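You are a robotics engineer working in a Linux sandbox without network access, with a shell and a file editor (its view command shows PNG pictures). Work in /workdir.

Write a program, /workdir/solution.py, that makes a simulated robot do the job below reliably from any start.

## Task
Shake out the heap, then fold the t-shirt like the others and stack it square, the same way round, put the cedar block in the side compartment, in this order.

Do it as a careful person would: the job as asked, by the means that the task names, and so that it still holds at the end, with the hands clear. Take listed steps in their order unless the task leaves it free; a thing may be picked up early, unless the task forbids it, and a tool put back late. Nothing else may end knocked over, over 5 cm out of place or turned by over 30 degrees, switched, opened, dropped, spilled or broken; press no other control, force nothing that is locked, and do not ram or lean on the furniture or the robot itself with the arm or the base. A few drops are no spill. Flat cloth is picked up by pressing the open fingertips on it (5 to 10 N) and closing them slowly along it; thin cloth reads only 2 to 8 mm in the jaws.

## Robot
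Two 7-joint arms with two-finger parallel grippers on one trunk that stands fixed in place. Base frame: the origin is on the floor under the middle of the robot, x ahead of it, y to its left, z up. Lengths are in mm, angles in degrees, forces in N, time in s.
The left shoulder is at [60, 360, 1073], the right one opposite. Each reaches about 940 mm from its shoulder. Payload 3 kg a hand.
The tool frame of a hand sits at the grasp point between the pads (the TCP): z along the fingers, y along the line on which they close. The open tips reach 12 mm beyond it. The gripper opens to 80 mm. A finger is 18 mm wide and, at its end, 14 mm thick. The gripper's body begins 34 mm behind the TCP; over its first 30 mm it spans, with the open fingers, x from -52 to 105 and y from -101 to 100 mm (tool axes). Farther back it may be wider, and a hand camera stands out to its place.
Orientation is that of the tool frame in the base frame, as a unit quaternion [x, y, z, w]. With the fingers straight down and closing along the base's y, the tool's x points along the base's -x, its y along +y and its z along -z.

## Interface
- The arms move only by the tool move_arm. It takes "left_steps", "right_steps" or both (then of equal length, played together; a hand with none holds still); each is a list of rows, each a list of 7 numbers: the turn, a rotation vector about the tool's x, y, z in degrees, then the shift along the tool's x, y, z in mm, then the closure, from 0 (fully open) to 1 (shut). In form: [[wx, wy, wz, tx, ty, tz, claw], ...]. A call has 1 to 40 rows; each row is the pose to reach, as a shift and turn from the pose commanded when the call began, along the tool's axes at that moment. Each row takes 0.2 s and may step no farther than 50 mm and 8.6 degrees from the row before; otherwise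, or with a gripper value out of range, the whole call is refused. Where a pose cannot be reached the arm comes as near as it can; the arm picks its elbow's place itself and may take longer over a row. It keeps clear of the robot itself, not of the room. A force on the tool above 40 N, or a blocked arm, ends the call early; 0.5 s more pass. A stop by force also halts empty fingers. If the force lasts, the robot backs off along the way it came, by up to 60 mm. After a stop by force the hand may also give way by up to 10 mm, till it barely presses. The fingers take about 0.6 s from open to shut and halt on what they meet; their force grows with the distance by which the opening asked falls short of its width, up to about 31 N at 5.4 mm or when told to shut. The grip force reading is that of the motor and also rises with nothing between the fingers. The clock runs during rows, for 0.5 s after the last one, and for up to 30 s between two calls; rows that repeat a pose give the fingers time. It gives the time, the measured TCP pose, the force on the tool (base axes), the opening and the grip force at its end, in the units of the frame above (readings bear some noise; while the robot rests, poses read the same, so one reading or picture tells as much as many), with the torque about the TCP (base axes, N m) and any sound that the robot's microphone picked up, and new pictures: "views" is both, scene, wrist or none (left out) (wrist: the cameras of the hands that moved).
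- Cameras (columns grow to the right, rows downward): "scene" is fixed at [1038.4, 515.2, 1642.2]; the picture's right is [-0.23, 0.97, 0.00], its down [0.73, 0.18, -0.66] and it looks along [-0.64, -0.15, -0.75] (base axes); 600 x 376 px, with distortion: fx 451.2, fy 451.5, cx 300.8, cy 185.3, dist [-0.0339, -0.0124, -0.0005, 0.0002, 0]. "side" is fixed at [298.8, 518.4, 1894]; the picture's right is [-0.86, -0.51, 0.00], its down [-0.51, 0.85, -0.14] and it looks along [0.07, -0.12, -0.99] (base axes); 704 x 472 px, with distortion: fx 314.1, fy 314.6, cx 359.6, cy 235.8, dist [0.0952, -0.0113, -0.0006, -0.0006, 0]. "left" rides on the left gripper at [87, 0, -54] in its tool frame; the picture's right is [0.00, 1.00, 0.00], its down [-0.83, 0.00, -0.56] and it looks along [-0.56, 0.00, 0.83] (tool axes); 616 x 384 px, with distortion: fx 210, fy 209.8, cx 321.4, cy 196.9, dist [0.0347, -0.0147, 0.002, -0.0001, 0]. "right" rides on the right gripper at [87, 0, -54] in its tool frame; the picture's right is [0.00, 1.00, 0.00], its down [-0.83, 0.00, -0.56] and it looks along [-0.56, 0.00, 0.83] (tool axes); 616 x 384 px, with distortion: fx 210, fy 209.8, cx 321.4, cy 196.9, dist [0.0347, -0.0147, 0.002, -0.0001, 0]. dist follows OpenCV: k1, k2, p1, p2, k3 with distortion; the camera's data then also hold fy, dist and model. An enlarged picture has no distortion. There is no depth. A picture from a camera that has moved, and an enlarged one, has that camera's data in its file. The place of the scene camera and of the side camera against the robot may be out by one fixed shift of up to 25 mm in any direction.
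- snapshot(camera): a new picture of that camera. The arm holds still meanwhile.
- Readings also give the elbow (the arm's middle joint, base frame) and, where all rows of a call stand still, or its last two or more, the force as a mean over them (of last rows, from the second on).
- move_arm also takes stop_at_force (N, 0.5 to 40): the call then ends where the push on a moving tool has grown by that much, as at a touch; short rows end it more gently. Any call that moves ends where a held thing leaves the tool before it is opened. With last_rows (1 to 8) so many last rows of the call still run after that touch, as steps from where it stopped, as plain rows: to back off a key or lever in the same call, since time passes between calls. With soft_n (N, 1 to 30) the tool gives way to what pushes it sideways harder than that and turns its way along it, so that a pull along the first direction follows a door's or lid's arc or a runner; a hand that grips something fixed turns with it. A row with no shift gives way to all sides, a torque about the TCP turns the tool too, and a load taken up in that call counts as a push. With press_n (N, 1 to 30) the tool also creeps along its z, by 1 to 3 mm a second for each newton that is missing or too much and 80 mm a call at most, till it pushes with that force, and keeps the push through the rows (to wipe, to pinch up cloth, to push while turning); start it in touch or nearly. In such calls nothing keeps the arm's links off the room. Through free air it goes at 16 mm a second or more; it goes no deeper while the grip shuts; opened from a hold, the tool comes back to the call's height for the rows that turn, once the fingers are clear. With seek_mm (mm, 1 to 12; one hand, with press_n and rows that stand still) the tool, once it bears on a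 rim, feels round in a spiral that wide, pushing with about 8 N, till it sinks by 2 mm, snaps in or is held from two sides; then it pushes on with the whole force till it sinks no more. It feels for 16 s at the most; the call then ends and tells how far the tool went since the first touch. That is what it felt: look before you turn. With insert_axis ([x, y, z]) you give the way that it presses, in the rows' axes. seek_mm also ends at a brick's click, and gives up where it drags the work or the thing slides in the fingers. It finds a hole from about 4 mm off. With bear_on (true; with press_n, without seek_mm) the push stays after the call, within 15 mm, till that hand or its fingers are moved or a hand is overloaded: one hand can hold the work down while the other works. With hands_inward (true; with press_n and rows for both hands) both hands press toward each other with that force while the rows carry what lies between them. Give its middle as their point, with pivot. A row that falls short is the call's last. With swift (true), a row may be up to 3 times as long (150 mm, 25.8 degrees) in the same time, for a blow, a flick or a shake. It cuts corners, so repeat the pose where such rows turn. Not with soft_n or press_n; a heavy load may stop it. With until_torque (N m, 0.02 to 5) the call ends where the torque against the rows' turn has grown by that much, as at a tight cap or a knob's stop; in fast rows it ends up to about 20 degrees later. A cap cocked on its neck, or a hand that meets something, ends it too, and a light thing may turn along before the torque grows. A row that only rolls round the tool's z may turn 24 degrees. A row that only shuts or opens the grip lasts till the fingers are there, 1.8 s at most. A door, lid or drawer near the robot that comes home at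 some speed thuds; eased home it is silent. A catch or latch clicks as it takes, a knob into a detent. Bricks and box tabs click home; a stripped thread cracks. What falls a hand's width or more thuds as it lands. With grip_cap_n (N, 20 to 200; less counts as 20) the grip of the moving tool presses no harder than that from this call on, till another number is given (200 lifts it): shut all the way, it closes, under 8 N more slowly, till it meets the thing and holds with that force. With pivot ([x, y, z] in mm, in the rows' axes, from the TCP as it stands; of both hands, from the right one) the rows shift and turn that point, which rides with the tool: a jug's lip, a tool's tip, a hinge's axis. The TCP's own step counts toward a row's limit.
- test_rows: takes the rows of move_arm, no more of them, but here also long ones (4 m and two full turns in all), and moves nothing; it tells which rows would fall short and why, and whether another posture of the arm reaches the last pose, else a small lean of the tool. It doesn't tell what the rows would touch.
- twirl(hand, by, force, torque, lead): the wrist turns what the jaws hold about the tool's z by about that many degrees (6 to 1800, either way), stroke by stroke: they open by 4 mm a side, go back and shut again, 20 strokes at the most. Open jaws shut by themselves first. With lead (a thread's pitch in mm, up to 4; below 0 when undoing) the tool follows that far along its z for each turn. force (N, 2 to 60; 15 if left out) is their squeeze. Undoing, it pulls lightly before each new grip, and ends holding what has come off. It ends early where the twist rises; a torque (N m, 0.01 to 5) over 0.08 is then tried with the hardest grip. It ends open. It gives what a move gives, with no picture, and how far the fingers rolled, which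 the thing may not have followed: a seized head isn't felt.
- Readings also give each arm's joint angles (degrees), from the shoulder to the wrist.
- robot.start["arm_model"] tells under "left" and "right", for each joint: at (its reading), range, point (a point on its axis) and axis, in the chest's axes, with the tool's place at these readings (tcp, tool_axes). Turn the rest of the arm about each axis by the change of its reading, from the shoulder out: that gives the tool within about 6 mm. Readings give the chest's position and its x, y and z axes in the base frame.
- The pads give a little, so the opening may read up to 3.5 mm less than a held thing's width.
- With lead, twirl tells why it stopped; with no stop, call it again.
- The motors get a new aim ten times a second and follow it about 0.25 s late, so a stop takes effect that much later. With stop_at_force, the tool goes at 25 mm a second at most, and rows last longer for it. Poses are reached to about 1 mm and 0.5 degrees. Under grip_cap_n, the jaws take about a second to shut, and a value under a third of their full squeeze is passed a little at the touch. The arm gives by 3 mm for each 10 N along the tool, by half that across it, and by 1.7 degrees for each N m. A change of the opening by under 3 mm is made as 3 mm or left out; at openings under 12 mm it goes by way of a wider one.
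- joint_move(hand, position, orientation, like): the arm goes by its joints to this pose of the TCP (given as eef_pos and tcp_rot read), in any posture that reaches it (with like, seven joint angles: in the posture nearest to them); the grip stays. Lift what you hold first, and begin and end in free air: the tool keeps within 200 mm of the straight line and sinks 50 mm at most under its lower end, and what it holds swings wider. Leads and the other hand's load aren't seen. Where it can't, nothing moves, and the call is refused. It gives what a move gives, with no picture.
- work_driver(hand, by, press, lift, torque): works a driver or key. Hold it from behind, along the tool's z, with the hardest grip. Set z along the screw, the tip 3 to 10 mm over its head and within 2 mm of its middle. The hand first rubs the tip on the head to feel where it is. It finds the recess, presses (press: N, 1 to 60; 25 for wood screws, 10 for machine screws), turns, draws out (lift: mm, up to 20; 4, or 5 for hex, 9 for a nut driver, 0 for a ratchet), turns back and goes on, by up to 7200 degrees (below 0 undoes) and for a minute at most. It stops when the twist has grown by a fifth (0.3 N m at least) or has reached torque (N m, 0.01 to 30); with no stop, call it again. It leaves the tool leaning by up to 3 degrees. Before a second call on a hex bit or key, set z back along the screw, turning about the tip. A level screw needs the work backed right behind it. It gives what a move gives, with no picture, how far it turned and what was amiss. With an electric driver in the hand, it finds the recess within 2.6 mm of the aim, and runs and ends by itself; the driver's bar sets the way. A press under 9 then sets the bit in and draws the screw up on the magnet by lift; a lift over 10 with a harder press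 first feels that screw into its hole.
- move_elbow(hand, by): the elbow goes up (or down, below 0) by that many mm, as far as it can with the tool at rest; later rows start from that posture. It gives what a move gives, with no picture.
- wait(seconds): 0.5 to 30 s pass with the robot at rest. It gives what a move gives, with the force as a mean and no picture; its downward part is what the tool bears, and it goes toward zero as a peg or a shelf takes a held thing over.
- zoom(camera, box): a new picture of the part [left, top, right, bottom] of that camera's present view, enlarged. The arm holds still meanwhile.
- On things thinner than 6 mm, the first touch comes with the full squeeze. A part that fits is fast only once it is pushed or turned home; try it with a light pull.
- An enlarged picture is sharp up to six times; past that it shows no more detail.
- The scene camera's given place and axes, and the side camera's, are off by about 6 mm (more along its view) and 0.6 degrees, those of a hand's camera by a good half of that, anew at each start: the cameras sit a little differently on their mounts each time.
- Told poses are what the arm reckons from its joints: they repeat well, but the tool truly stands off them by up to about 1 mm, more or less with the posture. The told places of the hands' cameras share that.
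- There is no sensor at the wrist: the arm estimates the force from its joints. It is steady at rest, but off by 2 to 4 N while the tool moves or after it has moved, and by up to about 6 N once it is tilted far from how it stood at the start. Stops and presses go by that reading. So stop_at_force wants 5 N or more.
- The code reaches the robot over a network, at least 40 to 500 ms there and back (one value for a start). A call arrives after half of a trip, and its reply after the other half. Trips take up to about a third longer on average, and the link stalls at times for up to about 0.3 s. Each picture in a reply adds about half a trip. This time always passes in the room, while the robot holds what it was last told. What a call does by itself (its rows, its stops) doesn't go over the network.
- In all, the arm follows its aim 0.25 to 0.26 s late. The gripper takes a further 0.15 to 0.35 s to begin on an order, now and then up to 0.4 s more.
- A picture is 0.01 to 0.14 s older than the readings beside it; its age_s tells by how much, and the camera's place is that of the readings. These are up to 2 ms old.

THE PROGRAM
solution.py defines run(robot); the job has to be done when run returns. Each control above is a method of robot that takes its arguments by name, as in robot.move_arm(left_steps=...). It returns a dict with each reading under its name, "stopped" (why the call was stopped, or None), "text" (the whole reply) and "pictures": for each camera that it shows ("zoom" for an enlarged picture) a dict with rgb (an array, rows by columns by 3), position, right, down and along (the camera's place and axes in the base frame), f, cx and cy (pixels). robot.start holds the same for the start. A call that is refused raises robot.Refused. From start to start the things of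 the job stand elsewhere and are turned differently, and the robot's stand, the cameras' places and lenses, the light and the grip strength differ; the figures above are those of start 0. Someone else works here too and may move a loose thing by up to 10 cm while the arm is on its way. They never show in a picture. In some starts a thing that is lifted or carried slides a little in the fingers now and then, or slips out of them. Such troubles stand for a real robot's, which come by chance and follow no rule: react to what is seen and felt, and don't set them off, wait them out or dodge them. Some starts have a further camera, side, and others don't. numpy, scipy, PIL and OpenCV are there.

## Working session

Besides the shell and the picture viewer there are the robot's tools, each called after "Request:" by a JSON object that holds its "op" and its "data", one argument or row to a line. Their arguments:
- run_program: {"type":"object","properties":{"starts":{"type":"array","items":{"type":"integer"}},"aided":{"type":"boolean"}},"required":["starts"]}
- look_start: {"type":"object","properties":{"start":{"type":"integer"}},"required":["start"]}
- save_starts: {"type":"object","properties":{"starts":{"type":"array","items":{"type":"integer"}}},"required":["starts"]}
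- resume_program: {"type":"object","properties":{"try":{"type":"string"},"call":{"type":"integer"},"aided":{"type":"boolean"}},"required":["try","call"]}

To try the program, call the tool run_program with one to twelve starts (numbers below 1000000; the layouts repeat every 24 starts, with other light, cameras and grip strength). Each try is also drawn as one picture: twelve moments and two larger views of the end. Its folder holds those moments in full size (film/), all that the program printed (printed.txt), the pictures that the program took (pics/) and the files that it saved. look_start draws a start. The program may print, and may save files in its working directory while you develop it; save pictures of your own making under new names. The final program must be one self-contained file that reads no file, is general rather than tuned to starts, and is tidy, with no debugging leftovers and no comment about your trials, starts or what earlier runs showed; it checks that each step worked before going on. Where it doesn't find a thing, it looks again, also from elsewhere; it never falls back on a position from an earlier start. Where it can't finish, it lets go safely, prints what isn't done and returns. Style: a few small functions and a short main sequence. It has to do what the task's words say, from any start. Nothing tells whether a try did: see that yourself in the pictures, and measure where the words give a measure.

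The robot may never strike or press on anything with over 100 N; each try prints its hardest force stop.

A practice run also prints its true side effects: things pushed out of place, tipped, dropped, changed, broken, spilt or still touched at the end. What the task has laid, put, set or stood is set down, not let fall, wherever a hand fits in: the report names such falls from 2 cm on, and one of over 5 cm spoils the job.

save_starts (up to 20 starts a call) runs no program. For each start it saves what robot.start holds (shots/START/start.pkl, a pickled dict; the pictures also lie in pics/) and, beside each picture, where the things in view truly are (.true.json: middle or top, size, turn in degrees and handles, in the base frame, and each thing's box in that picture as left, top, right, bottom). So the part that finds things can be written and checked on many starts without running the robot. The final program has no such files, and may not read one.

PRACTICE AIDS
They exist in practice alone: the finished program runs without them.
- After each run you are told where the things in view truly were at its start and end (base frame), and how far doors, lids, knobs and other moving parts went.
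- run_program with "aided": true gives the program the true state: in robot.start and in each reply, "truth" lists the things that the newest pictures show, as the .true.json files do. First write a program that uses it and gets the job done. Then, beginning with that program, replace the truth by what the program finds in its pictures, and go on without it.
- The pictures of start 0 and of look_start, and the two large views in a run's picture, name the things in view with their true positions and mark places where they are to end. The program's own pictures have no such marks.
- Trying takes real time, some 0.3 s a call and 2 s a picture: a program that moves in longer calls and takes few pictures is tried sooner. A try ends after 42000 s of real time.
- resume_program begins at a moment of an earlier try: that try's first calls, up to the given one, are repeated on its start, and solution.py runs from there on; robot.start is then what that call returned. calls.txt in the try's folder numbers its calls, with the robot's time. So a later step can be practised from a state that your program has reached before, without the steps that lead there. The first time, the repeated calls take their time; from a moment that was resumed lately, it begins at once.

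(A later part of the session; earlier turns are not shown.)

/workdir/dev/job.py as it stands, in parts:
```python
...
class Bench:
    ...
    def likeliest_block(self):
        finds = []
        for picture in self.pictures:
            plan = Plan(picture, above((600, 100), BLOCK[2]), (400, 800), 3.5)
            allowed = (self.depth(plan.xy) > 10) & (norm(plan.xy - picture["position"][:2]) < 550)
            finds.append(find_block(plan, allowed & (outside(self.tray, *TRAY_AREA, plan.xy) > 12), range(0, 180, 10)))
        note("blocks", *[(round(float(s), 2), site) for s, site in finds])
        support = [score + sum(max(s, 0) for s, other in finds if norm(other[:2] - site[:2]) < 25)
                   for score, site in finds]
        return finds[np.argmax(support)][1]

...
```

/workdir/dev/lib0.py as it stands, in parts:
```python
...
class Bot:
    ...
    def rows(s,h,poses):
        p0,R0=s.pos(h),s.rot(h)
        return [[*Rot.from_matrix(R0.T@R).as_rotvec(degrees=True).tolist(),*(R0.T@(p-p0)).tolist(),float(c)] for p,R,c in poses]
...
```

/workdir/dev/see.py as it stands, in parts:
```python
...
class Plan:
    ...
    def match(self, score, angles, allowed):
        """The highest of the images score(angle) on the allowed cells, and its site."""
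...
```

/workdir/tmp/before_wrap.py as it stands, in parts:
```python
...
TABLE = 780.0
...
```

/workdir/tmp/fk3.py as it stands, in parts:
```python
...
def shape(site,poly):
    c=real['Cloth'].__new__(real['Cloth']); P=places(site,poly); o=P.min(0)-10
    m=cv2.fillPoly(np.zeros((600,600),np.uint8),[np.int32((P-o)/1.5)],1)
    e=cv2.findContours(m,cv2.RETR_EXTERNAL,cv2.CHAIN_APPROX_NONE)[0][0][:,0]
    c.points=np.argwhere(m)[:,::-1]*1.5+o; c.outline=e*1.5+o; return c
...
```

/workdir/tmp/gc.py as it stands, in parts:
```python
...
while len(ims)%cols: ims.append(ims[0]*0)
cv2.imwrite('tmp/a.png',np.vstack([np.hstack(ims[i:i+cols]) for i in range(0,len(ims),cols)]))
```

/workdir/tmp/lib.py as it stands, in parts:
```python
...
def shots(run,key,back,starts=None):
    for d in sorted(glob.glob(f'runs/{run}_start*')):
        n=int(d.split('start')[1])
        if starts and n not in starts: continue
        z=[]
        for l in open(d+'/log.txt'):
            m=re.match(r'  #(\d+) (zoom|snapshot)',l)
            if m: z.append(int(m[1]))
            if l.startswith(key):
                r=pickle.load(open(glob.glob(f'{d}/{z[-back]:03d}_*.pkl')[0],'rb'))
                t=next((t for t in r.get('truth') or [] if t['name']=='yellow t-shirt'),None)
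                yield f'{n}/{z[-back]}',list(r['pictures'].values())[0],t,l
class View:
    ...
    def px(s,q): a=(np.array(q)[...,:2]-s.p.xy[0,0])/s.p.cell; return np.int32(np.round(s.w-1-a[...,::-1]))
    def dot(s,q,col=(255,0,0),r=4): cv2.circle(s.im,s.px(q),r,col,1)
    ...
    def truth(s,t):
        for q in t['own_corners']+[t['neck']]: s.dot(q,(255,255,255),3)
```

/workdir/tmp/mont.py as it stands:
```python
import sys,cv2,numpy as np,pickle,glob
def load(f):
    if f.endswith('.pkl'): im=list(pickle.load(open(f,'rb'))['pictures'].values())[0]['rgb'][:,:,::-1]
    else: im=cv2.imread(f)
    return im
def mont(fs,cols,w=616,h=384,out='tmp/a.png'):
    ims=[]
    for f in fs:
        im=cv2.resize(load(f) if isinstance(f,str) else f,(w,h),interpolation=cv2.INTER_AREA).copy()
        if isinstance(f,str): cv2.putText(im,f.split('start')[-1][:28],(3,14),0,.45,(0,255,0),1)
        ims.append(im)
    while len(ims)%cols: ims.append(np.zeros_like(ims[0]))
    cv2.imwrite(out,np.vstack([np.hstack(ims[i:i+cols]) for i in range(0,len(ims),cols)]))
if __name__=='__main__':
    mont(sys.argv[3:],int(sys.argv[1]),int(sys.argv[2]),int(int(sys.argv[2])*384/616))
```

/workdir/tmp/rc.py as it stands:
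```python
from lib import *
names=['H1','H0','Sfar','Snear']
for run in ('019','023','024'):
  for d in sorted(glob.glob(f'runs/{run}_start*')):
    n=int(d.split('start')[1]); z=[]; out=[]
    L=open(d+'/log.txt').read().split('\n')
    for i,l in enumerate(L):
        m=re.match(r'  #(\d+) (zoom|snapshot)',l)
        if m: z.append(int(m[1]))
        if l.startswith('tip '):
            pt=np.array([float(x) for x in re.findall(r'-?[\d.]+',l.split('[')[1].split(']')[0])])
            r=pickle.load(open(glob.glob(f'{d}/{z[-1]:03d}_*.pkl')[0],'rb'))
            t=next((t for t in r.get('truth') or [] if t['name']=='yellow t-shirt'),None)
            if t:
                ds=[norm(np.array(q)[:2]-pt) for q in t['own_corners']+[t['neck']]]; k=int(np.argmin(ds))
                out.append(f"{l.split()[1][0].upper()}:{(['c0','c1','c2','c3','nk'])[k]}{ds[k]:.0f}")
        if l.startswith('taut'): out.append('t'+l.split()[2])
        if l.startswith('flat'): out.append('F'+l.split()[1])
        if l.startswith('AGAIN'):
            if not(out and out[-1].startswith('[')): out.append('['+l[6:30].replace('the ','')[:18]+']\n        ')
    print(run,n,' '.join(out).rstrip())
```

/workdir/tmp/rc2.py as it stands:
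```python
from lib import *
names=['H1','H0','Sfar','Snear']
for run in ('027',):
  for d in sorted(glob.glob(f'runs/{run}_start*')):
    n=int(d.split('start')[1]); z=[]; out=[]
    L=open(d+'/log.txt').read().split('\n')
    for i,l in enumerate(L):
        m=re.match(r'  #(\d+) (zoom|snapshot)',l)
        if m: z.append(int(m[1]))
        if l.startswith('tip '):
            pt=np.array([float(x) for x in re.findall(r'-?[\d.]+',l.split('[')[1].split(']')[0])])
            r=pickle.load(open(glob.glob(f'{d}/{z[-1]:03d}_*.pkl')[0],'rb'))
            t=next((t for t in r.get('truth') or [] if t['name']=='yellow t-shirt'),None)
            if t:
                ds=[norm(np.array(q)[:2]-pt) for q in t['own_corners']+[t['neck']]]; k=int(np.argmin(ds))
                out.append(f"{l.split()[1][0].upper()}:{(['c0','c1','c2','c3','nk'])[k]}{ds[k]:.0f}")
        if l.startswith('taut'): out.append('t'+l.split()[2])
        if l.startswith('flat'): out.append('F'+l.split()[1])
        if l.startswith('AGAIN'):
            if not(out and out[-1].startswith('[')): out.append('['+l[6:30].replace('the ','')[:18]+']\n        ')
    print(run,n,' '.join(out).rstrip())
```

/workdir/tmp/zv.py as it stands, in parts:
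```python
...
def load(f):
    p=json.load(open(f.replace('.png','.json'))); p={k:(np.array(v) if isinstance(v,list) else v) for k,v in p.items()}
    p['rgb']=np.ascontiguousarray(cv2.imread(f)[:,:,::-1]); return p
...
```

```bash
cd /workdir && cp dev/final_026.py solution.py && ls -la --time-style=full-iso -d runs/027_start* | awk '{print $7,$9}' | cut -c1-8,19- ; sed "s/for run in ('019','023','024')/for run in ('027',)/" tmp/rc.py > tmp/rc2.py; cd tmp; python3 rc2.py | tail -50
```

```text
04:14:17 runs/027_start193
04:44:29 runs/027_start204
04:41:37 runs/027_start206
04:12:14 runs/027_start207
04:29:33 runs/027_start216
04:46:38 runs/027_start217
04:22:28 runs/027_start218
04:29:11 runs/027_start221
04:16:33 runs/027_start227
04:41:29 runs/027_start244
04:43:13 runs/027_start246
04:31:49 runs/027_start248
027 193 R:c115 L:c213 t510 L:c170 t383 F0.82 [forced ['  File "s]
         L:nk127 L:c216 R:c015 t510 L:c3110 t385 F0.9
027 204 R:c019 L:c2107 t510 L:c354 t347 t345 F0.43 [shirt does not lie]
         L:c253 L:nk47 R:c09 t500 L:c361 t347 t352 F0.77
027 206 R:c018 L:c217 t509 L:c1117 t395 F0.9 t372 [forced ['Traceback]
         L:c313 L:nk43 R:c127 t384 t396 t398 [hands did not get ]
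         L:nk66 t471 [hands did not get ]
         R:c123
027 207 R:c119 L:c216 t509 L:c175 t390 F0.84 [forced ['  File "s]
         L:c280 L:c218 R:c018 t510 L:nk103 t414 F0.84
027 216 R:c016 L:c214 t486 L:c3125 t409 F0.81 [forced ['  File "s]
         L:c219 [shirt is not where]
         R:nk21 [shirt is not where]
         R:c018 t509 L:nk126 t429 F0.87
027 217 R:c026 L:c249 t509 L:c170 t361 t368 F0.86 [forced ['  File "s]
         L:c286 L:c2119 R:c020 t456 [hands did not get ]
         L:c221 t499 L:c1105 t360
027 218 R:c112 L:c273 t507 L:c393 t339 t347 F0.41 [shirt does not lie]
         L:c271 L:nk40 R:c024 t499 L:c392 t351 t365 F0.47
027 221 R:c019 L:c211 t509 L:c171 t388 F0.9 [forced ['  File "s]
         L:c2121 L:c222 R:c020 t508 L:nk125 t381 F0.77
027 227 R:c018 L:nk106 t509 L:c317 t362 t369 F0.84 [shirt lies on its ]
         L:c256 R:c024 t506 L:c3108 t377 F0.88
027 244 R:c016 L:c220 t510 L:c172 t392 F0.88 t390 [forced ['Traceback]
         L:c337 L:nk49 R:c112 t413 t424 t428 [hands did not get ]
         L:nk33 t452
027 246 R:c016 L:c212 t509 L:c175 t388 F0.88 t381 [forced ['Traceback]
         L:c328 L:nk40 R:c017 t362 t369 [hands did not get ]
         L:nk48 t425 t439 t446 [hands did not get ]
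027 248 R:c018 L:c24 t509 L:nk121 t414 F0.83 [forced ['  File "s]
         L:c219 R:c017 t478 [hands did not get ]
         L:c211 t510 L:c340 t343 t351 t352 F0.47
```

```bash
cd /workdir/tmp && cat > ex.py <<'E'
from lib import *
W=250; rows=[]
for n in map(int,sys.argv[1:]):
    d=f'runs/027_start{n}'; z=[]; ims=[]; on=False; tt=''
    L=open(d+'/log.txt').read().split('\n')
    items=[]
    for l in L:
        m=re.match(r'  #(\d+) (zoom|snapshot)',l)
        if m: z.append(int(m[1]))
        if l.startswith('tip '): items.append([z[-1],l.split()[1][0].upper(),np.array([float(x) for x in re.findall(r'-?[\d.]+',l.split('[')[1].split(']')[0])])])
        if l.startswith('flat'): items.append([z[-1],'F'+l.split()[1],None])
        if l.startswith('strip'): items.append([z[-1],'strip',None])
        if l.startswith('taut') and items: items[-1][1]+=' '+l.split()[2]
    k=max([i for i,x in enumerate(items) if x[1].startswith('strip')] or [next(i for i,x in enumerate(items) if x[1][0]=='F')])
    for c,name,pt in items[k:k+7]:
        r=pickle.load(open(glob.glob(f'{d}/{c:03d}_*.pkl')[0],'rb')); p=list(r['pictures'].values())[0]
        t=next((t for t in r.get('truth') or [] if t['name']=='yellow t-shirt'),None)
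        hh,w=p['rgb'].shape[:2]; ray=p['along']+p['right']*(w/2-p['cx'])/p['f']+p['down']*(hh/2-p['cy'])/p['f']
        cen=p['position']+ray*(TABLE+6-p['position'][2])/ray[2]
        v=View(p,cen,310,2*W,'')
        if t:
            for j,q in enumerate(t['own_corners']): v.dot(q,[(255,0,255),(255,0,255),(255,255,0),(255,255,0)][j],7)
            v.dot(t['neck'],(255,255,255),7)
        if pt is not None: cv2.circle(v.im,v.px(pt),7,(0,0,255),-1)
        im=cv2.resize(v.im,(W,W),interpolation=cv2.INTER_AREA); cv2.putText(im,f'{n}/{c} {name}',(3,14),0,.48,(0,255,0),1); ims.append(im)
    while len(ims)<7: ims.append(ims[0]*0)
    rows.append(np.hstack(ims))
cv2.imwrite('tmp/a.png',np.vstack(rows))
E
python3 ex.py 248 218 204 221 217 216 | tail -3
```

```text
(no output)
```

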